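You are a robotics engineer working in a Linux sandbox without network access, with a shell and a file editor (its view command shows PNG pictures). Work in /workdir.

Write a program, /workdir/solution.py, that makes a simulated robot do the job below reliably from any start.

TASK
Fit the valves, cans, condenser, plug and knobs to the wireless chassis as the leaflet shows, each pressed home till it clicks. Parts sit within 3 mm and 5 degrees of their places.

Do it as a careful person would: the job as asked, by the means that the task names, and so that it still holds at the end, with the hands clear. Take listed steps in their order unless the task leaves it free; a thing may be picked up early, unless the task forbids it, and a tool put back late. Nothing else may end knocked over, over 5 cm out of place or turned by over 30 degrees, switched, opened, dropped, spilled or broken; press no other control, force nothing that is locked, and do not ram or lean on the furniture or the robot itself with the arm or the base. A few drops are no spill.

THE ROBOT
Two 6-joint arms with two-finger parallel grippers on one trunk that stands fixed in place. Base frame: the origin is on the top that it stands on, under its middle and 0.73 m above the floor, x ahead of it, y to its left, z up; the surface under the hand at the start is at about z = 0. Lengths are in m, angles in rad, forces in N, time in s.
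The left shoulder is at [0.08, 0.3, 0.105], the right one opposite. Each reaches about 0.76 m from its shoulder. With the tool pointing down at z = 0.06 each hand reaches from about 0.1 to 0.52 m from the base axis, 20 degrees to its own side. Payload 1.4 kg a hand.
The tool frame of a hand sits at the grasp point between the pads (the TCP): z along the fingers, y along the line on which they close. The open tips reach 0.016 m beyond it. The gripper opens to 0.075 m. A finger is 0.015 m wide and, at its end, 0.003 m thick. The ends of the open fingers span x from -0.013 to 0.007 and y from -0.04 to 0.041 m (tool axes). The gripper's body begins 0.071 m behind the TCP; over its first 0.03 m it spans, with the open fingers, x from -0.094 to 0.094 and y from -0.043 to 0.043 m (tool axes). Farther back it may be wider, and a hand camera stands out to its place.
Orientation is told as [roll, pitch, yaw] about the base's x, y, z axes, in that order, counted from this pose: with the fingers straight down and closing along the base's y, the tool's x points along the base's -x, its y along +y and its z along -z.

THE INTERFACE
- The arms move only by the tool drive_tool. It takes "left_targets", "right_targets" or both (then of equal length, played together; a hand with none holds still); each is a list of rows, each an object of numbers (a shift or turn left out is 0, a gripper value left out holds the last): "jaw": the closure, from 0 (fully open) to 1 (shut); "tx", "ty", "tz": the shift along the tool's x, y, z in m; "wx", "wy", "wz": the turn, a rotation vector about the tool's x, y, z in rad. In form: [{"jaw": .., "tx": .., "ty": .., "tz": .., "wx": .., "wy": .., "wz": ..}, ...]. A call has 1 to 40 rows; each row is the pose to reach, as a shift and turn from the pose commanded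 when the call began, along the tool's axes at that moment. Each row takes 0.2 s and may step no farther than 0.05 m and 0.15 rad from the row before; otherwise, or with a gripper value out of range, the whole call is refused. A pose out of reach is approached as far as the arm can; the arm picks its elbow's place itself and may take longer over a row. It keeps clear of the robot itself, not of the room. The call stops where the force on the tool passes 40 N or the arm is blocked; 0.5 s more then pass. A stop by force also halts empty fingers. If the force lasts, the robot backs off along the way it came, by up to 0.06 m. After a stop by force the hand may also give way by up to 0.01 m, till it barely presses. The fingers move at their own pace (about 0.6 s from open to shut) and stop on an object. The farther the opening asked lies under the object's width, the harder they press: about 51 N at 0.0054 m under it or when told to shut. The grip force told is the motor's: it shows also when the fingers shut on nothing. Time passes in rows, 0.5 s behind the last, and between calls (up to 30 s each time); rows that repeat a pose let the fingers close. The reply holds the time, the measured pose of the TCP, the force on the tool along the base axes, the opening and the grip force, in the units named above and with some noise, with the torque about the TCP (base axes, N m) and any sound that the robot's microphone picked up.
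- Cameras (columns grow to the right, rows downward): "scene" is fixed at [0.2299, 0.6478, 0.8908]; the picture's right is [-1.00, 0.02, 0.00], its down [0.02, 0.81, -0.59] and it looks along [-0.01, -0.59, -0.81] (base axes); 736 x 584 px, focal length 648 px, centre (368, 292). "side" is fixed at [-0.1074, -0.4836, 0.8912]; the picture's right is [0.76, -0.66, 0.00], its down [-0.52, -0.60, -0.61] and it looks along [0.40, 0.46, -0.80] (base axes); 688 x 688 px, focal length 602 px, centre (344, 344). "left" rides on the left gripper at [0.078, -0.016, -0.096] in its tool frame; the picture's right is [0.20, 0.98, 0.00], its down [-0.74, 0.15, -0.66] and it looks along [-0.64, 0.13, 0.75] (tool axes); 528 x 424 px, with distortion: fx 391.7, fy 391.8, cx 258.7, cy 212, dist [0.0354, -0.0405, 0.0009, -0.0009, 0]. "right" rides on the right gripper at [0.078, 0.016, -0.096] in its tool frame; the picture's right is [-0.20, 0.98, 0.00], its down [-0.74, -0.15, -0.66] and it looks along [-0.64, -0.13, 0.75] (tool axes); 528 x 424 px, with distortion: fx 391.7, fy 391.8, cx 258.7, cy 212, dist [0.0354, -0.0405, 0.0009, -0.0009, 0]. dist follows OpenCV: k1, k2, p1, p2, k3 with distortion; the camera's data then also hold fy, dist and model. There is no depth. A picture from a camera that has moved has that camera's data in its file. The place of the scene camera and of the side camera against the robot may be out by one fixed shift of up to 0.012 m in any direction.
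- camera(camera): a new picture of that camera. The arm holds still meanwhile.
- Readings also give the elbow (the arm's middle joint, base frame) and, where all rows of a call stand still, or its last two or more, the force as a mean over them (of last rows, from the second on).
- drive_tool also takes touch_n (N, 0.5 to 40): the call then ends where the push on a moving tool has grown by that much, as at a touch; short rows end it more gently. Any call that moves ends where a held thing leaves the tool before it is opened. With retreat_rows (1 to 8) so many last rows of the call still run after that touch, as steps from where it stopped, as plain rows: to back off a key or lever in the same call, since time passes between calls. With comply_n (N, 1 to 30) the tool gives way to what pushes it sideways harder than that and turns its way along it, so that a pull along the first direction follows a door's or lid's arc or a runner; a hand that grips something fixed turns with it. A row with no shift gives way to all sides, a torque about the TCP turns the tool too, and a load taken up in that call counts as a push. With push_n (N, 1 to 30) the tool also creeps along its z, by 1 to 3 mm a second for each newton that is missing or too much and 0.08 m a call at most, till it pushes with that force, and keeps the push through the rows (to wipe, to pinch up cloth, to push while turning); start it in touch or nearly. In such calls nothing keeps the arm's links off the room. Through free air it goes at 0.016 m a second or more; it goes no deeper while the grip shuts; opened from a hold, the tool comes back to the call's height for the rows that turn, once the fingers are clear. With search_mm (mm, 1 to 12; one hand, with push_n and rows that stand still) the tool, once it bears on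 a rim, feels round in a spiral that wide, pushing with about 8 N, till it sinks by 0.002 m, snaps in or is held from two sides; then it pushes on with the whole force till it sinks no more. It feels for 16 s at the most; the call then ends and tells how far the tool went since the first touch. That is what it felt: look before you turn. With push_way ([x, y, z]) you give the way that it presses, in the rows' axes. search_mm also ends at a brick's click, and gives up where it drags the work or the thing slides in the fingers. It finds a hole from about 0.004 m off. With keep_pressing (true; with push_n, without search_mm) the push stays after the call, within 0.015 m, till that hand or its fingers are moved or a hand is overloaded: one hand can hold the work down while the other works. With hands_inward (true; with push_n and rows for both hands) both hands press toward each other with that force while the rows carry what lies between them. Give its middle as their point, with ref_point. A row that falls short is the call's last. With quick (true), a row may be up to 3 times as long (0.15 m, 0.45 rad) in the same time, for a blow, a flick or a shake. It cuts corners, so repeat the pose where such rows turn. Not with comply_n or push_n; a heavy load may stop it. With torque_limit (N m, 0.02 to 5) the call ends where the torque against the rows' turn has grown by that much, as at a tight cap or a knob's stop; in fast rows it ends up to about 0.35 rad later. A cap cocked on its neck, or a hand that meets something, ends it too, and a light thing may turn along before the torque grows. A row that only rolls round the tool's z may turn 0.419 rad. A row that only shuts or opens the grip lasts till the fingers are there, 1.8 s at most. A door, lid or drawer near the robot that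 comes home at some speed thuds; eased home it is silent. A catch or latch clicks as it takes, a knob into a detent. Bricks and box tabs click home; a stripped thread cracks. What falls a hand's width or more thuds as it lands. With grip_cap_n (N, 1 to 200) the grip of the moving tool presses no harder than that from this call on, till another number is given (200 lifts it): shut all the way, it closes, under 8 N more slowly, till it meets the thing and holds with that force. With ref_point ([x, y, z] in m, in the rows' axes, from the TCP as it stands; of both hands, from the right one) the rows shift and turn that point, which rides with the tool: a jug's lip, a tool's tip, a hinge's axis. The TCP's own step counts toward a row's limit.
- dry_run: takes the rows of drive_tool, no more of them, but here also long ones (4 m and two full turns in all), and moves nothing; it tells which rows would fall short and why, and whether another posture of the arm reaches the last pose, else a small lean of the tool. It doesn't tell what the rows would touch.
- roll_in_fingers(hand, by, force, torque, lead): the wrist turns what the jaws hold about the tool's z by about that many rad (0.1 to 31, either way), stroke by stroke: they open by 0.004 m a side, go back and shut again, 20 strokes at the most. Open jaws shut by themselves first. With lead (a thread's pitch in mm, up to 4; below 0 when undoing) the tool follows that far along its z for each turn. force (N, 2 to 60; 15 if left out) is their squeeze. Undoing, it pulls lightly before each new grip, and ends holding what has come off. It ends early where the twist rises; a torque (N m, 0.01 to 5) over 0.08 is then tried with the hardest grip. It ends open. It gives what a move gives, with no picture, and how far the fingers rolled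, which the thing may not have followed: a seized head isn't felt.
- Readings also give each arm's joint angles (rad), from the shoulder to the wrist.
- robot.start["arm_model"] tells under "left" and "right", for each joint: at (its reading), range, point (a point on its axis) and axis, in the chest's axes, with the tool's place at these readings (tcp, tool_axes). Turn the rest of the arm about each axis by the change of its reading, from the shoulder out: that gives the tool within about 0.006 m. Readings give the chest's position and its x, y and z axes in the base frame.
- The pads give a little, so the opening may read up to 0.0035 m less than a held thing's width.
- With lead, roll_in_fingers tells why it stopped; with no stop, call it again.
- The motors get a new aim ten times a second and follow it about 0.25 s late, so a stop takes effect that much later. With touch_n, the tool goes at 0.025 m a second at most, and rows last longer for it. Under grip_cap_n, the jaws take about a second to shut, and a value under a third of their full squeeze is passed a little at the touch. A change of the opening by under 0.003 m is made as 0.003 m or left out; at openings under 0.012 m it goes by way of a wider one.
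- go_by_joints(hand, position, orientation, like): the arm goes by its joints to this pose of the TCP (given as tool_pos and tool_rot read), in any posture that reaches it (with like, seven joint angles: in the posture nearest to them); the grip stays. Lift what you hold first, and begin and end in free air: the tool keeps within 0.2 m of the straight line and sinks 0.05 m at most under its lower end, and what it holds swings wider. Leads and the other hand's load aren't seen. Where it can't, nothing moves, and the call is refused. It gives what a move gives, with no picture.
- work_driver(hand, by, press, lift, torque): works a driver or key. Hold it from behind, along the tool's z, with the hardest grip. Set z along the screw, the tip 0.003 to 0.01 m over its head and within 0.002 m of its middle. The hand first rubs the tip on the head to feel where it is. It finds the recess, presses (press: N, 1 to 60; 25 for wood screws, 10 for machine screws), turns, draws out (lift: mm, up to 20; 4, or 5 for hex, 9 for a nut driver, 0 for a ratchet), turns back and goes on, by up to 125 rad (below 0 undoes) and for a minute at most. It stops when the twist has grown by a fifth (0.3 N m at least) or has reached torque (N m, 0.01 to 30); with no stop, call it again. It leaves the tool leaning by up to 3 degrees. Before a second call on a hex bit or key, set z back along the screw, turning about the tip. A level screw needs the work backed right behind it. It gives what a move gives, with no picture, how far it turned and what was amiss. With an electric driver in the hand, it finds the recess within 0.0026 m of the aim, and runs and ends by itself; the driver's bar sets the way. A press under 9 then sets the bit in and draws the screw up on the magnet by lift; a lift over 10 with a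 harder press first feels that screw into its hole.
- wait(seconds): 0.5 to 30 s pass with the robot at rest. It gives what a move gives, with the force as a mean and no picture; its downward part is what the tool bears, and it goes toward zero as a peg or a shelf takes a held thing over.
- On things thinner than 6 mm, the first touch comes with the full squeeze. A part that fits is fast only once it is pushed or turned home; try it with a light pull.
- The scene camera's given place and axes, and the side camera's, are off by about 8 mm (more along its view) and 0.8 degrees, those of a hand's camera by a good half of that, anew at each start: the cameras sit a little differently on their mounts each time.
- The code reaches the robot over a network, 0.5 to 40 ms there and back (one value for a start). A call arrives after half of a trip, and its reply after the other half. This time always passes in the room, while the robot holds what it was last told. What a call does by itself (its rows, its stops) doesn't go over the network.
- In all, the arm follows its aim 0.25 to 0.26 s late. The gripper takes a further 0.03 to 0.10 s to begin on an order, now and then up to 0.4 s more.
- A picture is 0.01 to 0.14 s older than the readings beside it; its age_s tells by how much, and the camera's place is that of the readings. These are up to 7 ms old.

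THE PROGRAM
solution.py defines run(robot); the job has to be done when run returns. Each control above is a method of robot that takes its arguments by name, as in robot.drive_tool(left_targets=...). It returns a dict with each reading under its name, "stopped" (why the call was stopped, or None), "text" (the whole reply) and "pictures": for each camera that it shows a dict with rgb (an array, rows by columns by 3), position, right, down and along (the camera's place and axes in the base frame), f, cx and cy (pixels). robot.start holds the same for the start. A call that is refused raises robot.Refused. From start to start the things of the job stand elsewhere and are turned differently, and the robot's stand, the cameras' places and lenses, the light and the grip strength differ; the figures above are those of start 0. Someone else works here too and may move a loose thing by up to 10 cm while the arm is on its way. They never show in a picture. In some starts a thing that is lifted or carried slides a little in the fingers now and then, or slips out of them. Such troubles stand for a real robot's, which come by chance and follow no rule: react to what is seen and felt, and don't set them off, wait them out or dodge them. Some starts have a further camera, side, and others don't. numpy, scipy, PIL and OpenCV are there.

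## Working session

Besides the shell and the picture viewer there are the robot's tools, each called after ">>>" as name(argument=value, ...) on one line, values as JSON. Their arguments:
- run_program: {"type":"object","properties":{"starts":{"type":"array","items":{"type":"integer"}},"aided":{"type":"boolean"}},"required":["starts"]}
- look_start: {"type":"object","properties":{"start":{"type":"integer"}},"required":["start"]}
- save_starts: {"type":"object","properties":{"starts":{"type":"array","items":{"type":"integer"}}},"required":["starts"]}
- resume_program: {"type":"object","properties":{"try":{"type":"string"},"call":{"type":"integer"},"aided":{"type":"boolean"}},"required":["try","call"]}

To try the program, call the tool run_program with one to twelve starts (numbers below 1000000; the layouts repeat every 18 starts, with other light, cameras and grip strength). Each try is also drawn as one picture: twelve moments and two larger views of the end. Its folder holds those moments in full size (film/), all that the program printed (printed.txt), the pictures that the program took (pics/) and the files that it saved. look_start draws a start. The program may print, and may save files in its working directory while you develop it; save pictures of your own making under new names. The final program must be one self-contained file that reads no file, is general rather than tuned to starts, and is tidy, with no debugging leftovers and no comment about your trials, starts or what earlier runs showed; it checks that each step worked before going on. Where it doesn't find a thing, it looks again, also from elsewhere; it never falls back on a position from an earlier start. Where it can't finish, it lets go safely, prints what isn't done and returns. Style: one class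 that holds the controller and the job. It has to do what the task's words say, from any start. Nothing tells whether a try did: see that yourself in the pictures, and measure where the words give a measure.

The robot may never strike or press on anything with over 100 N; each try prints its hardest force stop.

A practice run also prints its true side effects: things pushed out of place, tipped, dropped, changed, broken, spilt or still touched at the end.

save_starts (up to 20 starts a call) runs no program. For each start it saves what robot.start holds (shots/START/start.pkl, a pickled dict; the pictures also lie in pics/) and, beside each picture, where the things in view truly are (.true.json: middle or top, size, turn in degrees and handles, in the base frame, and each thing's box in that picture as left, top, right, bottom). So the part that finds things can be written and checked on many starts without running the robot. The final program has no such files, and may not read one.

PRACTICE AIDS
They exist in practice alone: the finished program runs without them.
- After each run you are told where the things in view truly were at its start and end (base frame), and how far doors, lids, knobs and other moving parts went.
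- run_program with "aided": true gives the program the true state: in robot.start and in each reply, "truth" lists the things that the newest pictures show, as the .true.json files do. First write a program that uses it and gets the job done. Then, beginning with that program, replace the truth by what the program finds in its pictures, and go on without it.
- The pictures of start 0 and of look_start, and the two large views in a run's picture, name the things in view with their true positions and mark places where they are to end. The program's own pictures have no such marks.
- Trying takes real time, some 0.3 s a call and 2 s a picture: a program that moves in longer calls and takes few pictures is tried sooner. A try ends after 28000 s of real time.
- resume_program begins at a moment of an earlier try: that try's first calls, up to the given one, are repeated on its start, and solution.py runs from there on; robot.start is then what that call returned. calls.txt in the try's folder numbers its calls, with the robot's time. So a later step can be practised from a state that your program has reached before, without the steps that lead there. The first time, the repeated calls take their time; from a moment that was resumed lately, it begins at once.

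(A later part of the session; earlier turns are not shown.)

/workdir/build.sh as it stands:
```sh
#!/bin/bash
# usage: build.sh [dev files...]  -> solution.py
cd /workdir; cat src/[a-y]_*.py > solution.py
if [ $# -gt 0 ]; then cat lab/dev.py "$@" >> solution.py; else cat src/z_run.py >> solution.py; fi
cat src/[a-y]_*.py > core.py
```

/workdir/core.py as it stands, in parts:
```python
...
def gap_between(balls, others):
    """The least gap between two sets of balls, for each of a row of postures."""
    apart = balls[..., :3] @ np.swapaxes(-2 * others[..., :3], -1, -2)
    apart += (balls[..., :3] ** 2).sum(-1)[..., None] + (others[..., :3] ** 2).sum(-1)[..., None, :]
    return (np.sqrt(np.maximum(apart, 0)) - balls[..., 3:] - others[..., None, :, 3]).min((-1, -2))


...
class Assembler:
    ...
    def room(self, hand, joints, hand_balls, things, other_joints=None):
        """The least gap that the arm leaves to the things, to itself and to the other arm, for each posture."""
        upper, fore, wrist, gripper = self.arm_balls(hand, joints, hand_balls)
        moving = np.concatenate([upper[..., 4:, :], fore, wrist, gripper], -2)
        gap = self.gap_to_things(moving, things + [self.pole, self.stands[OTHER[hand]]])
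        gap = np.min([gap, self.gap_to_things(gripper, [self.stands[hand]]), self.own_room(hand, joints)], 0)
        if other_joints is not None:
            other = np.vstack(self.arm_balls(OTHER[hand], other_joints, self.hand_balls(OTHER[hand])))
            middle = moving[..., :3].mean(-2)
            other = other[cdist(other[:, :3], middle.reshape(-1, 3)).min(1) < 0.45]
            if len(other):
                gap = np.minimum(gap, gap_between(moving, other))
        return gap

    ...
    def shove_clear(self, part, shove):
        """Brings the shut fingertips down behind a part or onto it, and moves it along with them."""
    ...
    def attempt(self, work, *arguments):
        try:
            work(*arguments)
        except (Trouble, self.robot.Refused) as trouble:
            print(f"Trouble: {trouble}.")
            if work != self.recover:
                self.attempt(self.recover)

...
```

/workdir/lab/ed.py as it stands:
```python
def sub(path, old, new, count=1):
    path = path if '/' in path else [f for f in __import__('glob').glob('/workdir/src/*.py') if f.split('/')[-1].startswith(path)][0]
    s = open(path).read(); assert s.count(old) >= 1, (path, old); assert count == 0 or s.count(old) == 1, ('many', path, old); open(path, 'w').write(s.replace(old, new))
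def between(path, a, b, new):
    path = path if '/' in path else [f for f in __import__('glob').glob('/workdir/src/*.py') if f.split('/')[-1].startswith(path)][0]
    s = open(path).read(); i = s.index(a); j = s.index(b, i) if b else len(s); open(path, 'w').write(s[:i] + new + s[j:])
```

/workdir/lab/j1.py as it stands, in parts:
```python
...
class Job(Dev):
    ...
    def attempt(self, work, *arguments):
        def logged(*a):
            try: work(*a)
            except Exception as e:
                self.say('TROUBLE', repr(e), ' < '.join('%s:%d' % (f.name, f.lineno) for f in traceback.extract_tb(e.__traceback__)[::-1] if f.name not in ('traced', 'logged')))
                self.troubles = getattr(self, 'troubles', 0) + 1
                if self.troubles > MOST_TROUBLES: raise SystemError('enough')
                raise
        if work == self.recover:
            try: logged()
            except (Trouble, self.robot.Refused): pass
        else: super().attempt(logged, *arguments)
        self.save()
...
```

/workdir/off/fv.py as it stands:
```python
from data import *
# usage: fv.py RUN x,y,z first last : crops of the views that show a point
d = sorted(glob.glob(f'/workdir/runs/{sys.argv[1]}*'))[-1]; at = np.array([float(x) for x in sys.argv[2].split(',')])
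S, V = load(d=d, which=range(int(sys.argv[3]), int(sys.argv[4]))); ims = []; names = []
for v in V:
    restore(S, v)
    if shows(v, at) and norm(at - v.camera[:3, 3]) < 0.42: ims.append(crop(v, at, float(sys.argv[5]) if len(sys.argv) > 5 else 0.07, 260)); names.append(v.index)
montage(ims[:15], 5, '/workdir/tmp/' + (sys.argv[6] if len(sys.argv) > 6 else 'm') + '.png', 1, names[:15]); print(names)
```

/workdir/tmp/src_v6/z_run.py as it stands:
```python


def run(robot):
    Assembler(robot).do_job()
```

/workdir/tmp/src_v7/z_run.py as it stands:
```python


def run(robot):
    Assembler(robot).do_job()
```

```bash
cd /workdir && for s in 19 21; do echo == $s; grep "PUT_IN\|FORCE -\|heard\|TROUBLE\|!!\|FINAL\|F -" runs/031_start$s/out.txt | cut -c1-130 | awk '{$2="";$3=""; print}' | cut -c1-100; done
```

```text
== 19
302.2   PUT_IN can can
heard  
338.1   FORCE -8
339.8   nudge F -8 000000 went [1.4 1.1 1.9] z 42.7 [-1.9, -2.2, -9.3]
340.9   nudge F -12 000000 went [0.4 0.2 0.5] z 43.2 [-1.7, -3.9, -15.1]
342.0   nudge F -15 000000 went [ 0.3 -0.1 0.6] z 43.8 [1.3, 2.9, -13.5]
343.1   nudge F -18 000000 went [ 0.4 -0.2 0.2] z 44.0 [-1.6, -2.3, -17.4]
344.2   nudge F -21 000000 went [-0. 0.1 0.8] z 44.8 [-0.7, -2.2, -19.1]
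!!   so far: 1', 'stopped in row 3 (right hand): the arm was blocked; the commanded pose is now the 
348.8   FINAL can ('TRUE', [-1.1, -1.0, 0.0], 0, 0.04, 294)
429.6   PUT_IN condenser condenser
heard  
457.8   FORCE -8
459.0   nudge F -8 000000 went [ 0.7 -0.7 1. ] z 40.8 [2.2, -1.5, -6.8]
460.2   nudge F -12 000000 went [ 0.9 -0.6 0.9] z 41.7 [1.2, 0.2, -12.4]
461.3   nudge F -15 000000 went [0.4 0.1 0.4] z 42.1 [-2.4, 0.8, -17.2]
462.4   nudge F -18 000000 went [0.4 0.2 0.3] z 42.4 [-1.4, 0.7, -19.0]
heard  
463.5   nudge F -21 000000 went [ 3.8 -5. 25.3] z 67.8 [-0.8, 0.2, -5.4]
heard  
489.7   FINAL condenser ('TRUE', [-0.1, 0.4, 0.0], 0, 0.04, 37)
540.0   PUT_IN gold valve gold valve
heard  
580.4   FORCE -8
581.6   nudge F -8 000000 went [ 0.7 -0.2 0.5] z 42.5 [1.0, -0.7, -7.5]
582.8   nudge F -12 000000 went [ 0.4 -0.4 0.4] z 42.9 [0.6, -0.9, -10.6]
583.9   nudge F -15 000000 went [ 0.1 -0. 0.3] z 43.2 [-0.2, 1.3, -13.0]
585.0   nudge F -18 000000 went [0.2 0. 0.8] z 44.0 [-1.2, 0.4, -15.0]
heard  
586.1   nudge F -21 000000 went [ 4.2 -6.9 33. ] z 77.2 [0.2, 1.1, -1.7]
heard  
607.2   FINAL gold valve ('TRUE', [0.0, -1.0, 0.0], 0, 0.042, 61)
680.5   PUT_IN plug plug
heard  
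713.7   FORCE -8
715.3   nudge F -8 000000 went [ 1.4 -0.9 0.9] z 41.8 [0.8, -0.9, -2.6]
716.4   nudge F -12 000000 went [ 0.8 -0.2 0.6] z 42.4 [-1.3, 0.7, -7.3]
717.5   nudge F -15 000000 went [ 0.6 -0.2 0.4] z 42.8 [-0.1, 0.7, -10.5]
718.7   nudge F -18 000000 went [ 0.1 -0.3 0.5] z 43.2 [0.0, 1.7, -11.1]
719.8   nudge F -21 000000 went [-0.1 -0.3 0.5] z 43.7 [-0.2, 1.2, -12.7]
!!   so far: 2', 'stopped in row 3 (left hand): the arm was blocked; the commanded pose is now the m
724.4   FINAL plug ('TRUE', [-1.0, -1.0, 0.0], 1, 0.041, 180)
767.0   PUT_IN brown knob brown knob
heard  
809.6   FORCE -8
811.2   nudge F -8 000000 went [0.1 0.5 0.8] z 47.2 [0.0, -1.1, -7.4]
812.3   nudge F -12 000000 went [0.2 0.2 0.6] z 47.8 [-0.5, -2.0, -13.1]
813.4   nudge F -15 000000 went [-0.3 0.5 0.7] z 48.5 [-0.3, -0.7, -15.3]
814.5   nudge F -18 000000 went [0.5 0.2 0.5] z 49.1 [-1.0, -0.2, -17.5]
815.6   nudge F -21 000000 went [-0.3 0.4 0.7] z 49.8 [0.9, 1.0, -18.5]
816.8   nudge F -24 000000 went [ 0.4 -0. 1.1] z 50.9 [0.7, 1.0, -19.7]
820.6   FINAL brown knob ('TRUE', [-0.0, 1.0, 0.0], 0, 0.046, 85)
== 21
292.3   PUT_IN fat glass valve fat glass valve
heard  
325.6   FORCE -8
326.8   nudge F -8 000000 went [ 0.2 -0.4 0.7] z 43.1 [0.5, -0.7, -7.2]
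327.9   nudge F -12 000000 went [ 0.1 -0.2 0.4] z 43.5 [0.6, -0.3, -11.1]
329.0   nudge F -15 000000 went [ 0.2 -0.1 0.1] z 43.6 [1.1, -0.2, -12.3]
330.1   nudge F -18 000000 went [ 0.4 -0.3 1.6] z 45.2 [1.0, -0.8, -12.7]
heard  
331.3   nudge F -21 000000 went [ 3.2 -9.5 29.1] z 74.5 [0.4, 0.8, -2.6]
heard  
355.6   FINAL fat glass valve ('TRUE', [-0.1, 0.5, 0.0], 0, 0.042, 209)
405.9   PUT_IN cream knob cream knob
heard  
452.3   FORCE -8
453.9   nudge F -8 000000 went [0.5 1.6 1.5] z 47.9 [1.6, 1.4, -7.2]
455.0   nudge F -12 000000 went [ 0.1 -0.3 0.5] z 48.4 [-3.2, -2.9, -14.9]
456.1   nudge F -15 000000 went [0.4 0.1 0.8] z 49.2 [2.3, 1.6, -13.5]
457.2   nudge F -18 000000 went [ 0.4 -0.1 0.5] z 49.7 [-1.1, -2.2, -17.3]
458.4   nudge F -21 000000 went [-0.3 -0. 0.7] z 50.4 [-3.6, -4.4, -20.1]
459.5   nudge F -24 000000 went [0.7 0.1 0.9] z 51.4 [-3.3, -4.4, -22.7]
462.9   FINAL cream knob ('TRUE', [0.2, 0.2, 0.0], 0, 0.046, 13)
512.3   PUT_IN grey valve grey valve
heard  
550.4   FORCE -8
551.6   nudge F -8 000000 went [ 0.5 -0. 1.1] z 43.7 [-0.2, 1.5, -9.0]
552.7   nudge F -12 000000 went [ 0.4 -0. 0.5] z 44.2 [1.3, -0.9, -11.4]
553.8   nudge F -15 000000 went [0.2 0.2 0.8] z 45.0 [2.0, -2.2, -11.0]
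555.0   nudge F -18 000000 went [0.3 0.3 1.6] z 46.6 [-0.1, 0.1, -14.9]
heard  
556.1   nudge F -21 000000 went [ 6.5 -7.6 48.6] z 95.4 [0.0, -0.3, -1.0]
heard  
575.7   FINAL grey valve ('TRUE', [0.0, 0.0, -0.0], 0, 0.042, 150)
651.8   PUT_IN plug plug
heard  
687.4   FORCE -8
688.6   nudge F -8 000000 went [ 1.1 -0.1 1. ] z 41.7 [0.6, 1.1, -7.4]
689.7   nudge F -12 000000 went [0.5 0.2 0.3] z 42.1 [0.7, -0.7, -12.1]
690.8   nudge F -15 000000 went [0.5 0.1 0.3] z 42.3 [-1.1, 0.8, -15.2]
691.9   nudge F -18 000000 went [ 0.4 -0.2 0.5] z 42.8 [0.5, -0.2, -15.9]
693.0   nudge F -21 000000 went [ 0.3 -0.1 0.3] z 43.1 [-0.3, 0.3, -18.3]
694.2   nudge F -24 000000 went [0.4 0.2 0.3] z 43.4 [0.2, -0.3, -18.6]
697.6   FINAL plug ('TRUE', [0.4, 0.5, 0.0], 0, 0.041, 0)
```

```bash
cd /workdir && head -48 runs/031_start18/out.txt | cut -c1-130 | grep -v "accept [^r]"; grep -n "accept red" runs/029_start18/out.txt runs/024_start0/out.txt | head -4 | cut -c1-150; for s in 28 10 19 21; do grep -m1 WORK_ON runs/031_start$s/out.txt; done
```

```text
   5.5     3 c5  SURVEY_TABLE
   5.5     3 c5   LEARN_ARM left
 112.6    90 c35   LEARN_ARM right
 215.6   180 c65   FIND_PARTS
 303.4   315 c82   FIND_PARTS
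 303.4   324 c82  WORK_ON red valve
 303.4   324 c82   SEEK red valve
 494.7   484 c134    FIND_PARTS
 494.7   485 c134     accept red valve rating 0.92 [0.1451 0.3453 0.0162] tilt 88 votes 0.0 
 494.7   485 c134  WORK_ON red valve
 494.7   485 c134   INSPECT red valve
 527.5   513 c141    accept red valve rating 0.93 [0.1438 0.3459 0.0161] tilt 89 votes 0.0 moved 1.5
 527.5   519 c141   plan red valve left pass cost 6.9 (90, 37) w 32.0 (30, 69)
 527.5   519 c141   CLEAR_WAY red valve
 527.5   534 c141   PICK red valve
runs/029_start18/out.txt:28: 353.7   339 c92    accept red valve rating 0.92 [0.145  0.3464 0.0161] tilt 89 votes 0.0 
runs/029_start18/out.txt:232: 694.6   700 c254    accept red valve rating 0.94 [0.1442 0.3455 0.0161] tilt 89 votes 0.0 moved 1.2
runs/024_start0/out.txt:6: 215.7   308 c62    accept red valve rating 0.94 [0.1467 0.3484 0.016 ] tilt 89 votes 0.0 
runs/024_start0/out.txt:20: 215.7   335 c62   accept red valve rating 0.94 [0.1459 0.3467 0.016 ] tilt 90 votes 0.0 moved 1.9
 237.5   275 c70  WORK_ON red valve
 248.2   268 c73  WORK_ON red valve
 223.7   274 c66  WORK_ON can
 211.1   228 c62  WORK_ON fat glass valve
```

```bash
cd /workdir && python3 - <<'EOF'
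import sys; sys.path.insert(0,'/workdir/lab')
from ed import *
sub('c_', 'gap = np.minimum(gap, gap_between(moving, other))', 'gap = np.minimum(gap, gap_between(moving, other) - 0.008)')
sub('f_', 'except (Trouble, self.robot.Refused) as trouble:', 'except (Trouble, ValueError, self.robot.Refused) as trouble:')
EOF
sed -i 's/except (Trouble, self.robot.Refused): pass/except (Trouble, ValueError, self.robot.Refused): pass/' lab/j1.py
./build.sh lab/j1.py
```

```text
(no output)
```

>>> run_program(starts=[36,37,39,42,45,46,48,52], aided=true)

```text
start 36: the program ran to its end; ended at 1702 s after 999 calls; force stops 0; side effects: none; picture: runs/032_start36/film.png
truly, at the start (base frame, m): wireless chassis middle [0.33, 0.005, 0.04], turned -90.0 degrees; red valve middle [0.143, 0.346, 0.016], turned 139.0 degrees; gold valve middle [0.366, 0.211, 0.027], turned 35.0 degrees; grey valve middle [0.429, 0.383, 0.015], turned 86.0 degrees; slim glass valve middle [0.286, 0.193, 0.024], turned 128.0 degrees; fat glass valve middle [0.327, 0.369, 0.02], turned 83.0 degrees; screening can middle [0.413, -0.188, 0.029], turned 137.0 degrees; screening can middle [0.563, -0.345, 0.019], turned 152.0 degrees; blue condenser middle [0.415, -0.337, 0.04], turned -90.0 degrees; brown knob middle [0.263, -0.352, 0.02], turned 45.0 degrees; cream knob middle [0.303, -0.2, 0.02], turned -92.0 degrees; brown knob middle [0.243, -0.27, 0.02], turned -9.0 degrees; black voltage plug middle [0.342, -0.284, 0.017], turned -73.0 degrees; valve board middle [0.34, 0.27, 0.01], turned -90.0 degrees; knob board middle [0.34, -0.275, 0.011], turned -90.0 degrees; checked cloth middle [0.33, 0.477, 0.022], its own corners [[0.297, 0.388, 0.001], [0.413, 0.452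, 0.001], [0.427, 0.48, 0.001], [0.192, 0.529, 0.001]], 28% lying open
truly, at the end (base frame, m): wireless chassis middle [0.33, 0.005, 0.04], turned -90.0 degrees; red valve middle [0.331, 0.125, 0.081], turned 70.0 degrees; gold valve middle [0.33, 0.065, 0.085], turned 178.0 degrees; grey valve middle [0.33, 0.005, 0.076], turned 104.0 degrees; slim glass valve middle [0.33, -0.055, 0.086], turned -81.0 degrees; fat glass valve middle [0.33, -0.115, 0.082], turned -81.0 degrees; screening can middle [0.393, 0.12, 0.066], turned 86.0 degrees; screening can middle [0.393, 0.05, 0.066], turned -92.0 degrees; blue condenser middle [0.393, -0.02, 0.07], turned -122.0 degrees; brown knob middle [0.266, -0.035, 0.056], turned 126.0 degrees; cream knob middle [0.266, 0.04, 0.056], turned 73.0 degrees; brown knob middle [0.266, 0.115, 0.056], turned 51.0 degrees; black voltage plug middle [0.266, -0.11, 0.056], turned 90.0 degrees; yellow shirt middle [0.317, -0.479, 0.024], its own corners (two of the hem, then the upper outer ends) [[0.221, -0.466, 0.005], [0.403, -0.391, 0.003], [0.36, -0.454, 0.008], [0.323, -0.534, 0.003]], the middle of its top edge [0.293, -0.413, 0.001], 20% lying open; checked cloth middle [0.33, 0.477, 0.022], its own corners [[0.297, 0.388, 0.001], [0.413, 0.452, 0.001], [0.427, 0.48, 0.001], [0.192, 0.529, 0.001]], 28% lying open; knob board middle [0.34, -0.275, 0.011], turned -90.0 degrees
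Trouble: stopped in row 7 (left hand): the held thing left the tool; the commanded pose is now the measured one.
All parts are fitted.

start 37: the program ran to its end; ended at 1592 s after 969 calls; force stops 1, the hardest at 40 N; side effects: none; picture: runs/032_start37/film.png
truly, at the start (base frame, m): wireless chassis middle [0.26, 0.02, 0.04], turned -91.0 degrees; red valve middle [0.362, 0.31, 0.025], turned 89.0 degrees; gold valve middle [0.415, 0.228, 0.053], turned -90.0 degrees; grey valve middle [0.415, 0.312, 0.044], turned -90.0 degrees; slim glass valve middle [0.265, 0.228, 0.054], turned -90.0 degrees; fat glass valve middle [0.315, 0.375, 0.02], turned 91.0 degrees; screening can middle [0.415, -0.213, 0.036], turned -90.0 degrees; screening can middle [0.493, -0.335, 0.019], turned -67.0 degrees; blue condenser middle [0.39, -0.342, 0.025], turned 31.0 degrees; brown knob middle [0.263, -0.351, 0.02], turned 10.0 degrees; cream knob middle [0.332, -0.171, 0.017], turned 128.0 degrees; brown knob middle [0.337, -0.278, 0.02], turned -117.0 degrees; black voltage plug middle [0.458, -0.367, 0.014], turned 139.0 degrees; valve board middle [0.34, 0.27, 0.01], turned -90.0 degrees; knob board middle [0.34, -0.275, 0.011], turned -90.0 degrees; checked cloth middle [0.329, 0.478, 0.022], its own corners [[0.297, 0.389, 0.001], [0.413, 0.452, 0.001], [0.427, 0.479, 0.001], [0.192, 0.529, 0.001]], 28% lying open
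truly, at the end (base frame, m): wireless chassis middle [0.26, 0.02, 0.04], turned -91.0 degrees; red valve middle [0.261, 0.14, 0.081], turned 122.0 degrees; gold valve middle [0.261, 0.08, 0.085], turned -15.0 degrees; grey valve middle [0.26, 0.02, 0.076], turned 132.0 degrees; slim glass valve middle [0.26, -0.04, 0.086], turned -54.0 degrees; fat glass valve middle [0.259, -0.1, 0.082], turned 53.0 degrees; screening can middle [0.324, 0.134, 0.066], turned -150.0 degrees; screening can middle [0.323, 0.064, 0.066], turned -76.0 degrees; brown knob middle [0.197, 0.131, 0.056], turned 138.0 degrees; cream knob middle [0.196, 0.056, 0.056], turned 21.0 degrees; brown knob middle [0.196, -0.019, 0.056], turned 18.0 degrees; black voltage plug middle [0.195, -0.094, 0.056], turned 89.0 degrees; checked cloth middle [0.329, 0.478, 0.022], its own corners [[0.297, 0.389, 0.001], [0.413, 0.452, 0.001], [0.427, 0.479, 0.001], [0.192, 0.529, 0.001]], 28% lying open; yellow shirt middle [0.317, -0.479, 0.024], its own corners (two of the hem, then the upper outer ends) [[0.221, -0.466, 0.005], [0.403, -0.391, 0.003], [0.36, -0.454, 0.008], [0.323, -0.534, 0.003]], the middle of its top edge [0.293, -0.413, 0.001], 20% lying open; valve board middle [0.34, 0.27, 0.01], turned -90.0 degrees; knob board middle [0.34, -0.275, 0.011], turned -90.0 degrees
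All parts are fitted.

start 39: the program ran to its end; ended at 1572 s after 944 calls; force stops 0; side effects: none; picture: runs/032_start39/film.png
truly, at the start (base frame, m): wireless chassis middle [0.31, 0.01, 0.04], turned 153.0 degrees; red valve middle [0.204, 0.354, 0.015], turned 120.0 degrees; gold valve middle [0.415, 0.228, 0.053], turned -90.0 degrees; grey valve middle [0.415, 0.312, 0.044], turned -90.0 degrees; slim glass valve middle [0.308, 0.193, 0.025], turned 101.0 degrees; fat glass valve middle [0.34, 0.27, 0.05], turned -90.0 degrees; screening can middle [0.426, -0.183, 0.029], turned -38.0 degrees; screening can middle [0.392, -0.295, 0.029], turned -34.0 degrees; blue condenser middle [0.475, -0.33, 0.02], turned 1.0 degrees; brown knob middle [0.265, -0.225, 0.02], turned -90.0 degrees; cream knob middle [0.33, -0.186, 0.02], turned 26.0 degrees; brown knob middle [0.253, -0.29, 0.02], turned 88.0 degrees; black voltage plug middle [0.272, -0.173, 0.01], turned 180.0 degrees; valve board middle [0.34, 0.27, 0.01], turned -90.0 degrees; knob board middle [0.34, -0.275, 0.011], turned -90.0 degrees; checked cloth middle [0.329, 0.477, 0.022], its own corners [[0.297, 0.388, 0.001], [0.413, 0.452, 0.001], [0.427, 0.48, 0.001], [0.192, 0.529, 0.001]], 28% lying open
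truly, at the end (base frame, m): wireless chassis middle [0.31, 0.01, 0.04], turned 153.0 degrees; red valve middle [0.417, -0.044, 0.081], turned -27.0 degrees; gold valve middle [0.363, -0.017, 0.085], turned -131.0 degrees; grey valve middle [0.31, 0.01, 0.076], turned -42.0 degrees; slim glass valve middle [0.257, 0.037, 0.086], turned 100.0 degrees; fat glass valve middle [0.202, 0.064, 0.082], turned 164.0 degrees; screening can middle [0.384, -0.098, 0.066], turned -178.0 degrees; screening can middle [0.322, -0.067, 0.066], turned 59.0 degrees; blue condenser middle [0.259, -0.035, 0.07], turned -162.0 degrees; brown knob middle [0.303, 0.085, 0.056], turned -83.0 degrees; cream knob middle [0.37, 0.051, 0.056], turned -29.0 degrees; brown knob middle [0.437, 0.018, 0.056], turned 48.0 degrees; black voltage plug middle [0.236, 0.119, 0.056], turned 153.0 degrees; checked cloth middle [0.329, 0.477, 0.022], its own corners [[0.301, 0.386, 0.001], [0.413, 0.452, 0.001], [0.427, 0.48, 0.001], [0.192, 0.529, 0.001]], 28% lying open; yellow shirt middle [0.317, -0.479, 0.024], its own corners (two of the hem, then the upper outer ends) [[0.221, -0.466, 0.005], [0.403, -0.391, 0.003], [0.36, -0.454, 0.008], [0.323, -0.534, 0.003]], the middle of its top edge [0.293, -0.413, 0.001], 20% lying open; valve board middle [0.34, 0.27, 0.01], turned -90.0 degrees
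All parts are fitted.

start 42: the program ran to its end; ended at 1662 s after 1006 calls; force stops 3, the hardest at 40 N; side effects: none; picture: runs/032_start42/film.png
truly, at the start (base frame, m): wireless chassis middle [0.373, 0.011, 0.04], turned -92.0 degrees; red valve middle [0.233, 0.357, 0.02], turned -170.0 degrees; gold valve middle [0.337, 0.327, 0.027], turned -31.0 degrees; grey valve middle [0.433, 0.31, 0.044], turned -93.0 degrees; slim glass valve middle [0.279, 0.235, 0.054], turned -93.0 degrees; fat glass valve middle [0.369, 0.229, 0.029], turned -102.0 degrees; screening can middle [0.405, -0.189, 0.029], turned -56.0 degrees; screening can middle [0.415, -0.275, 0.036], turned -90.0 degrees; blue condenser middle [0.475, -0.254, 0.015], turned -89.0 degrees; brown knob middle [0.268, -0.167, 0.013], turned -178.0 degrees; cream knob middle [0.316, -0.229, 0.02], turned -113.0 degrees; brown knob middle [0.265, -0.305, 0.02], turned -90.0 degrees; black voltage plug middle [0.312, -0.348, 0.017], turned 75.0 degrees; valve board middle [0.356, 0.272, 0.01], turned -93.0 degrees; knob board middle [0.34, -0.275, 0.011], turned -90.0 degrees; checked cloth middle [0.329, 0.477, 0.022], its own corners [[0.297, 0.388, 0.001], [0.413, 0.452, 0.001], [0.427, 0.48, 0.001], [0.192, 0.529, 0.001]], 28% lying open
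truly, at the end (base frame, m): wireless chassis middle [0.373, 0.011, 0.04], turned -92.0 degrees; red valve middle [0.377, 0.131, 0.081], turned -111.0 degrees; gold valve middle [0.375, 0.071, 0.085], turned 91.0 degrees; grey valve middle [0.373, 0.011, 0.076], turned -95.0 degrees; slim glass valve middle [0.371, -0.05, 0.086], turned -7.0 degrees; fat glass valve middle [0.369, -0.109, 0.082], turned -75.0 degrees; screening can middle [0.44, 0.124, 0.066], turned -80.0 degrees; screening can middle [0.437, 0.054, 0.066], turned -62.0 degrees; blue condenser middle [0.435, -0.016, 0.07], turned -94.0 degrees; brown knob middle [0.312, 0.123, 0.056], turned 76.0 degrees; cream knob middle [0.31, 0.048, 0.056], turned 65.0 degrees; brown knob middle [0.308, -0.027, 0.056], turned 13.0 degrees; black voltage plug middle [0.305, -0.102, 0.056], turned -92.0 degrees; yellow shirt middle [0.317, -0.479, 0.024], its own corners (two of the hem, then the upper outer ends) [[0.221, -0.466, 0.005], [0.403, -0.391, 0.003], [0.36, -0.454, 0.008], [0.323, -0.534, 0.003]], the middle of its top edge [0.293, -0.413, 0.001], 20% lying open; checked cloth middle [0.33, 0.477, 0.022], its own corners [[0.297, 0.388, 0.001], [0.413, 0.452, 0.001], [0.428, 0.48, 0.001], [0.192, 0.529, 0.001]], 28% lying open; knob board middle [0.34, -0.275, 0.011], turned -90.0 degrees
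All parts are fitted.

start 45: the program ran to its end; ended at 1674 s after 1007 calls; force stops 0; side effects: none; picture: runs/032_start45/film.png
truly, at the start (base frame, m): wireless chassis middle [0.33, -0.045, 0.04], turned -90.0 degrees; red valve middle [0.266, 0.264, 0.049], turned -91.0 degrees; gold valve middle [0.414, 0.178, 0.053], turned -91.0 degrees; grey valve middle [0.416, 0.262, 0.044], turned -91.0 degrees; slim glass valve middle [0.309, 0.198, 0.025], turned 24.0 degrees; fat glass valve middle [0.331, 0.294, 0.03], turned -33.0 degrees; screening can middle [0.429, -0.225, 0.029], turned 72.0 degrees; screening can middle [0.548, -0.427, 0.019], turned 143.0 degrees; blue condenser middle [0.382, -0.389, 0.025], turned 169.0 degrees; brown knob middle [0.258, -0.243, 0.02], turned -54.0 degrees; cream knob middle [0.337, -0.285, 0.02], turned 133.0 degrees; brown knob middle [0.288, -0.345, 0.02], turned -149.0 degrees; black voltage plug middle [0.223, -0.371, 0.01], turned -90.0 degrees; knob board middle [0.34, -0.325, 0.011], turned -90.0 degrees; valve board middle [0.34, 0.221, 0.01], turned -91.0 degrees; checked cloth middle [0.329, 0.427, 0.022], its own corners [[0.297, 0.338, 0.001], [0.413, 0.402, 0.001], [0.427, 0.43, 0.001], [0.192, 0.479, 0.001]], 28% lying open
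truly, at the end (base frame, m): wireless chassis middle [0.33, -0.045, 0.04], turned -90.0 degrees; red valve middle [0.33, 0.075, 0.081], turned -92.0 degrees; gold valve middle [0.33, 0.015, 0.085], turned -156.0 degrees; grey valve middle [0.33, -0.045, 0.076], turned -29.0 degrees; slim glass valve middle [0.33, -0.105, 0.086], turned 60.0 degrees; fat glass valve middle [0.33, -0.165, 0.082], turned -165.0 degrees; screening can middle [0.393, 0.07, 0.066], turned -122.0 degrees; screening can middle [0.393, 0.0, 0.066], turned 48.0 degrees; blue condenser middle [0.393, -0.07, 0.07], turned -87.0 degrees; brown knob middle [0.266, 0.065, 0.056], turned 49.0 degrees; cream knob middle [0.266, -0.01, 0.056], turned -27.0 degrees; brown knob middle [0.266, -0.085, 0.056], turned -16.0 degrees; black voltage plug middle [0.266, -0.16, 0.056], turned 90.0 degrees; checked cloth middle [0.329, 0.427, 0.022], its own corners [[0.297, 0.338, 0.001], [0.413, 0.402, 0.001], [0.427, 0.43, 0.001], [0.192, 0.479, 0.001]], 28% lying open; yellow shirt middle [0.317, -0.529, 0.024], its own corners (two of the hem, then the upper outer ends) [[0.221, -0.516, 0.005], [0.403, -0.441, 0.003], [0.36, -0.504, 0.008], [0.323, -0.584, 0.003]], the middle of its top edge [0.293, -0.463, 0.001], 20% lying open; knob board middle [0.34, -0.325, 0.011], turned -90.0 degrees
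Trouble: the cream knob isn't where it was.
All parts are fitted.

start 46: the program ran to its end; ended at 2306 s after 1457 calls; force stops 1, the hardest at 40 N; side effects: none; picture: runs/032_start46/film.png
truly, at the start (base frame, m): wireless chassis middle [0.274, 0.106, 0.04], turned -93.0 degrees; red valve middle [0.273, 0.275, 0.016], turned -90.0 degrees; gold valve middle [0.32, 0.468, 0.021], turned 69.0 degrees; grey valve middle [0.415, 0.412, 0.044], turned -90.0 degrees; slim glass valve middle [0.218, 0.385, 0.021], turned 98.0 degrees; fat glass valve middle [0.357, 0.339, 0.03], turned 103.0 degrees; screening can middle [0.321, -0.098, 0.029], turned 126.0 degrees; screening can middle [0.444, -0.181, 0.029], turned 141.0 degrees; blue condenser middle [0.378, -0.236, 0.025], turned 174.0 degrees; brown knob middle [0.24, -0.093, 0.02], turned 162.0 degrees; cream knob middle [0.391, -0.106, 0.02], turned 139.0 degrees; brown knob middle [0.285, -0.222, 0.02], turned 139.0 degrees; black voltage plug middle [0.297, -0.265, 0.017], turned -5.0 degrees; valve board middle [0.34, 0.37, 0.01], turned -90.0 degrees; yellow shirt middle [0.317, -0.379, 0.024], its own corners (two of the hem, then the upper outer ends) [[0.221, -0.366, 0.005], [0.403, -0.291, 0.003], [0.36, -0.354, 0.008], [0.323, -0.434, 0.003]], the middle of its top edge [0.293, -0.313, 0.001], 20% lying open; knob board middle [0.34, -0.175, 0.011], turned -90.0 degrees
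truly, at the end (base frame, m): wireless chassis middle [0.274, 0.106, 0.04], turned -94.0 degrees; red valve middle [0.282, 0.226, 0.081], turned 149.0 degrees; gold valve middle [0.278, 0.166, 0.085], turned 161.0 degrees; grey valve middle [0.274, 0.106, 0.076], turned -140.0 degrees; slim glass valve middle [0.271, 0.046, 0.086], turned -89.0 degrees; fat glass valve middle [0.267, -0.014, 0.082], turned -175.0 degrees; screening can middle [0.34, 0.147, 0.066], turned 39.0 degrees; screening can middle [0.344, 0.217, 0.066], turned -171.0 degrees; blue condenser middle [0.335, 0.077, 0.07], turned 166.0 degrees; brown knob middle [0.217, 0.22, 0.056], turned -97.0 degrees; cream knob middle [0.212, 0.145, 0.056], turned 165.0 degrees; brown knob middle [0.208, 0.07, 0.056], turned -165.0 degrees; black voltage plug middle [0.203, -0.005, 0.056], turned -94.0 degrees; yellow shirt middle [0.317, -0.379, 0.024], its own corners (two of the hem, then the upper outer ends) [[0.221, -0.366, 0.005], [0.403, -0.291, 0.003], [0.36, -0.354, 0.008], [0.323, -0.434, 0.003]], the middle of its top edge [0.293, -0.313, 0.001], 20% lying open; valve board middle [0.34, 0.37, 0.01], turned -90.0 degrees; checked cloth middle [0.33, 0.577, 0.022], its own corners [[0.299, 0.488, 0.001], [0.413, 0.552, 0.001], [0.427, 0.579, 0.001], [0.192, 0.629, 0.001]], 28% lying open
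Trouble: the plug didn't click.
Trouble: the plug didn't click.
Trouble: the plug didn't click.
Trouble: the plug isn't where it was.
All parts are fitted.

start 48: the program ran to its end; ended at 1628 s after 939 calls; force stops 1, the hardest at 40 N; side effects: none; picture: runs/032_start48/film.png
truly, at the start (base frame, m): wireless chassis middle [0.271, -0.046, 0.04], turned -158.0 degrees; red valve middle [0.457, 0.343, 0.016], turned 48.0 degrees; gold valve middle [0.415, 0.178, 0.053], turned -90.0 degrees; grey valve middle [0.176, 0.148, 0.015], turned 16.0 degrees; slim glass valve middle [0.338, 0.306, 0.023], turned 45.0 degrees; fat glass valve middle [0.355, 0.157, 0.03], turned -34.0 degrees; screening can middle [0.415, -0.263, 0.036], turned -90.0 degrees; screening can middle [0.415, -0.325, 0.036], turned -90.0 degrees; blue condenser middle [0.512, -0.239, 0.015], turned -115.0 degrees; brown knob middle [0.237, -0.388, 0.02], turned 88.0 degrees; cream knob middle [0.34, -0.305, 0.02], turned -90.0 degrees; brown knob middle [0.288, -0.328, 0.02], turned 118.0 degrees; black voltage plug middle [0.364, -0.22, 0.013], turned -89.0 degrees; knob board middle [0.34, -0.325, 0.011], turned -90.0 degrees; valve board middle [0.34, 0.22, 0.01], turned -90.0 degrees; checked cloth middle [0.329, 0.427, 0.022], its own corners [[0.297, 0.338, 0.001], [0.413, 0.402, 0.001], [0.427, 0.43, 0.001], [0.192, 0.479, 0.001]], 28% lying open
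truly, at the end (base frame, m): wireless chassis middle [0.271, -0.046, 0.04], turned -158.0 degrees; red valve middle [0.382, 0.0, 0.081], turned -151.0 degrees; gold valve middle [0.327, -0.023, 0.085], turned -151.0 degrees; grey valve middle [0.271, -0.046, 0.076], turned 35.0 degrees; slim glass valve middle [0.216, -0.069, 0.086], turned -117.0 degrees; fat glass valve middle [0.16, -0.091, 0.082], turned 146.0 degrees; screening can middle [0.337, -0.087, 0.066], turned 6.0 degrees; screening can middle [0.401, -0.061, 0.066], turned -98.0 degrees; blue condenser middle [0.272, -0.114, 0.07], turned 179.0 degrees; cream knob middle [0.279, 0.026, 0.056], turned -143.0 degrees; black voltage plug middle [0.14, -0.03, 0.057], turned -158.0 degrees; checked cloth middle [0.329, 0.427, 0.022], its own corners [[0.297, 0.338, 0.001], [0.413, 0.402, 0.001], [0.427, 0.43, 0.001], [0.192, 0.479, 0.001]], 28% lying open; yellow shirt middle [0.317, -0.529, 0.024], its own corners (two of the hem, then the upper outer ends) [[0.221, -0.516, 0.005], [0.403, -0.441, 0.003], [0.36, -0.504, 0.008], [0.323, -0.584, 0.003]], the middle of its top edge [0.293, -0.463, 0.001], 20% lying open; knob board middle [0.34, -0.325, 0.011], turned -90.0 degrees; valve board middle [0.34, 0.22, 0.01], turned -90.0 degrees
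All parts are fitted.

start 52: the program ran to its end; ended at 1746 s after 1058 calls; force stops 0; side effects: none; picture: runs/032_start52/film.png
truly, at the start (base frame, m): wireless chassis middle [0.304, 0.002, 0.04], turned 16.0 degrees; red valve middle [0.168, 0.124, 0.016], turned 49.0 degrees; gold valve middle [0.415, 0.228, 0.053], turned -90.0 degrees; grey valve middle [0.314, 0.338, 0.025], turned -144.0 degrees; slim glass valve middle [0.341, 0.196, 0.024], turned 7.0 degrees; fat glass valve middle [0.34, 0.27, 0.05], turned -90.0 degrees; screening can middle [0.445, -0.196, 0.029], turned 77.0 degrees; screening can middle [0.372, -0.272, 0.029], turned 10.0 degrees; blue condenser middle [0.534, -0.388, 0.015], turned 138.0 degrees; brown knob middle [0.241, -0.358, 0.02], turned -92.0 degrees; cream knob middle [0.283, -0.232, 0.02], turned -93.0 degrees; brown knob middle [0.248, -0.31, 0.02], turned 24.0 degrees; black voltage plug middle [0.397, -0.348, 0.017], turned 46.0 degrees; valve board middle [0.34, 0.27, 0.01], turned -90.0 degrees; knob board middle [0.34, -0.275, 0.011], turned -90.0 degrees; checked cloth middle [0.329, 0.477, 0.022], its own corners [[0.297, 0.388, 0.001], [0.413, 0.452, 0.001], [0.427, 0.48, 0.001], [0.192, 0.529, 0.001]], 28% lying open
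truly, at the end (base frame, m): wireless chassis middle [0.304, 0.002, 0.04], turned 16.0 degrees; red valve middle [0.189, -0.031, 0.081], turned 39.0 degrees; gold valve middle [0.246, -0.015, 0.085], turned -150.0 degrees; grey valve middle [0.304, 0.002, 0.076], turned 41.0 degrees; slim glass valve middle [0.362, 0.02, 0.086], turned 61.0 degrees; fat glass valve middle [0.419, 0.035, 0.082], turned -74.0 degrees; screening can middle [0.176, 0.03, 0.066], turned -118.0 degrees; screening can middle [0.243, 0.05, 0.066], turned -105.0 degrees; blue condenser middle [0.31, 0.069, 0.07], turned -172.0 degrees; brown knob middle [0.216, -0.09, 0.056], turned -77.0 degrees; cream knob middle [0.288, -0.069, 0.056], turned -137.0 degrees; brown knob middle [0.36, -0.048, 0.056], turned -64.0 degrees; black voltage plug middle [0.432, -0.027, 0.056], turned 16.0 degrees; yellow shirt middle [0.317, -0.479, 0.024], its own corners (two of the hem, then the upper outer ends) [[0.221, -0.466, 0.005], [0.403, -0.391, 0.003], [0.36, -0.454, 0.009], [0.323, -0.534, 0.003]], the middle of its top edge [0.293, -0.413, 0.001], 20% lying open; checked cloth middle [0.329, 0.477, 0.022], its own corners [[0.297, 0.388, 0.001], [0.413, 0.452, 0.001], [0.427, 0.48, 0.001], [0.192, 0.529, 0.001]], 28% lying open; knob board middle [0.34, -0.275, 0.011], turned -90.0 degrees
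Trouble: stopped in row 7 (right hand): the held thing left the tool; the commanded pose is now the measured one.
Trouble: a straight move leaves the arm's reach.
All parts are fitted.
```

```bash
cd /workdir; python3 off/sum.py 032 | cut -c1-200
```

```text
== 032_start36 1701.5  2006 c788  END [] 
  * 739.8 ('stopped in row 7 : the held thing left the tool; ') drive:1044 < slide:1203 < pick:1804 < work_on:2037
  * 742.7 LOSE gold valve left
  * 747.0 SEEK gold valve
  F 21 21 24 24 21 24 24 24 24 24 15 24 | lowerings 000111111111
== 032_start37 1591.6  1973 c765  END [] 
  1387.0 cream knob r c2.2 s40 rest 13.9/13,13.9/13,14.0/13,14.0/13,2.1/1 F18 tilt 0.8/0 off 0.6
  F 15 18 24 24 24 24 ? 24 24 24 18 24 | lowerings 000111111151
== 032_start39 1572.1  1914 c746  END [] 
  F 21 21 24 24 24 21 24 24 21 18 18 21 | lowerings 000111111211
== 032_start42 1661.9  2025 c800  END [] 
  * 651.6 SET_ASIDE red valve
  F 24 24 21 24 24 21 ? ? ? 21 18 24 | lowerings 000111111111
== 032_start45 1673.7  2010 c797  END [] 
  1252.8 plug l c3.1 s31 rest 10.3/10,10.5/10,8.8/9 F21 tilt 1.1/0 off 0.0
  * 1454.6 LOSE cream knob None
  * 1454.6 ("the cream knob isn't where it was") see_part:1572 < see_part:2138 < see_loose:1752 < take:1761 < pick:1803 < work_on:2037
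  * 1460.3 SEEK cream knob
  F 18 21 24 24 24 21 24 24 21 21 21 27 | lowerings 000112113111
== 032_start46 2306.2  2721 c1170  END [] 
  1484.5 plug l c1.2 s0 rest 10.4/11,10.3/11,10.4/11,10.4/11,10.4/11,10.3/11 F- FAIL
  1584.0 plug l c2.4 s-1 rest 10.4/11,10.3/11,10.3/11,10.3/11,10.3/11,10.3/11 F- FAIL
  1667.2 plug l c3.9 s-1 rest 10.4/11,10.5/11,10.5/11,10.4/11,10.4/11,10.5/11 F- FAIL
  * 760.4 SET_ASIDE red valve
  * 1579.3 ("the plug didn't click") put_in:1989 < work_on:2041
  * 1662.7 ("the plug didn't click") put_in:1989 < work_on:2041
  * 1751.7 ("the plug didn't click") put_in:1989 < work_on:2041
  * 1756.2 SET_ASIDE plug
  * 1791.6 LOSE plug None
  * 1791.6 SEEK plug
  * 1853.8 LOSE plug None
  * 1853.8 ("the plug isn't where it was") see_part:1572 < see_part:2138 < see_loose:1752 < take:1761 < pick:1803 < work_on:2037
  * 1858.8 SEEK plug
  F 21 21 24 21 ? 24 24 24 - - - 24 21 18 24 | lowerings 000111116661111
== 032_start48 1628.2  1897 c732  END [] 
  * 303.0 LOSE can None
  * 303.0 SEEK can
  F 21 21 18 21 24 ? 24 24 21 21 21 24 | lowerings 000111111111
== 032_start52 1746.0  2079 c836  END [] 
  1323.0 plug l c2.5 s29 rest 8.5/9 F- FAIL
  * 532.0 ('stopped in row 7 : the held thing left the tool; ') drive:1044 < slide:1203 < pick:1804 < work_on:2037
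  * 535.0 LOSE condenser right
  * 539.3 SEEK condenser
  * 1365.3 ("a straight move leaves the arm's reach") slide:1199 < put_in:1988 < work_on:2041
  * 1370.0 SET_ASIDE plug
  F 24 24 24 24 24 24 24 24 - 21 24 21 21 | lowerings 0001111111112
```

```bash
cd /workdir; ls; wc -l src/*; cat build.sh; mkdir -p tmp/src_v8; cp src/* tmp/src_v8/
```

```text
build.sh
core.py
devlib.py
kin.py
kin0.py
lab
off
pics
rec.py
runs
shots
solution.py
src
start0
tmp
tools_m.py
vis0.py
   443 src/a_base.py
   179 src/b_vision.py
   160 src/b_wfind.py
    92 src/b_xgrips.py
   332 src/c_motion.py
   367 src/d_scene.py
   164 src/e_plan.py
   349 src/f_job.py
     4 src/z_run.py
  2090 total
#!/bin/bash
# usage: build.sh [dev files...]  -> solution.py
cd /workdir; cat src/[a-y]_*.py > solution.py
if [ $# -gt 0 ]; then cat lab/dev.py "$@" >> solution.py; else cat src/z_run.py >> solution.py; fi
cat src/[a-y]_*.py > core.py
```

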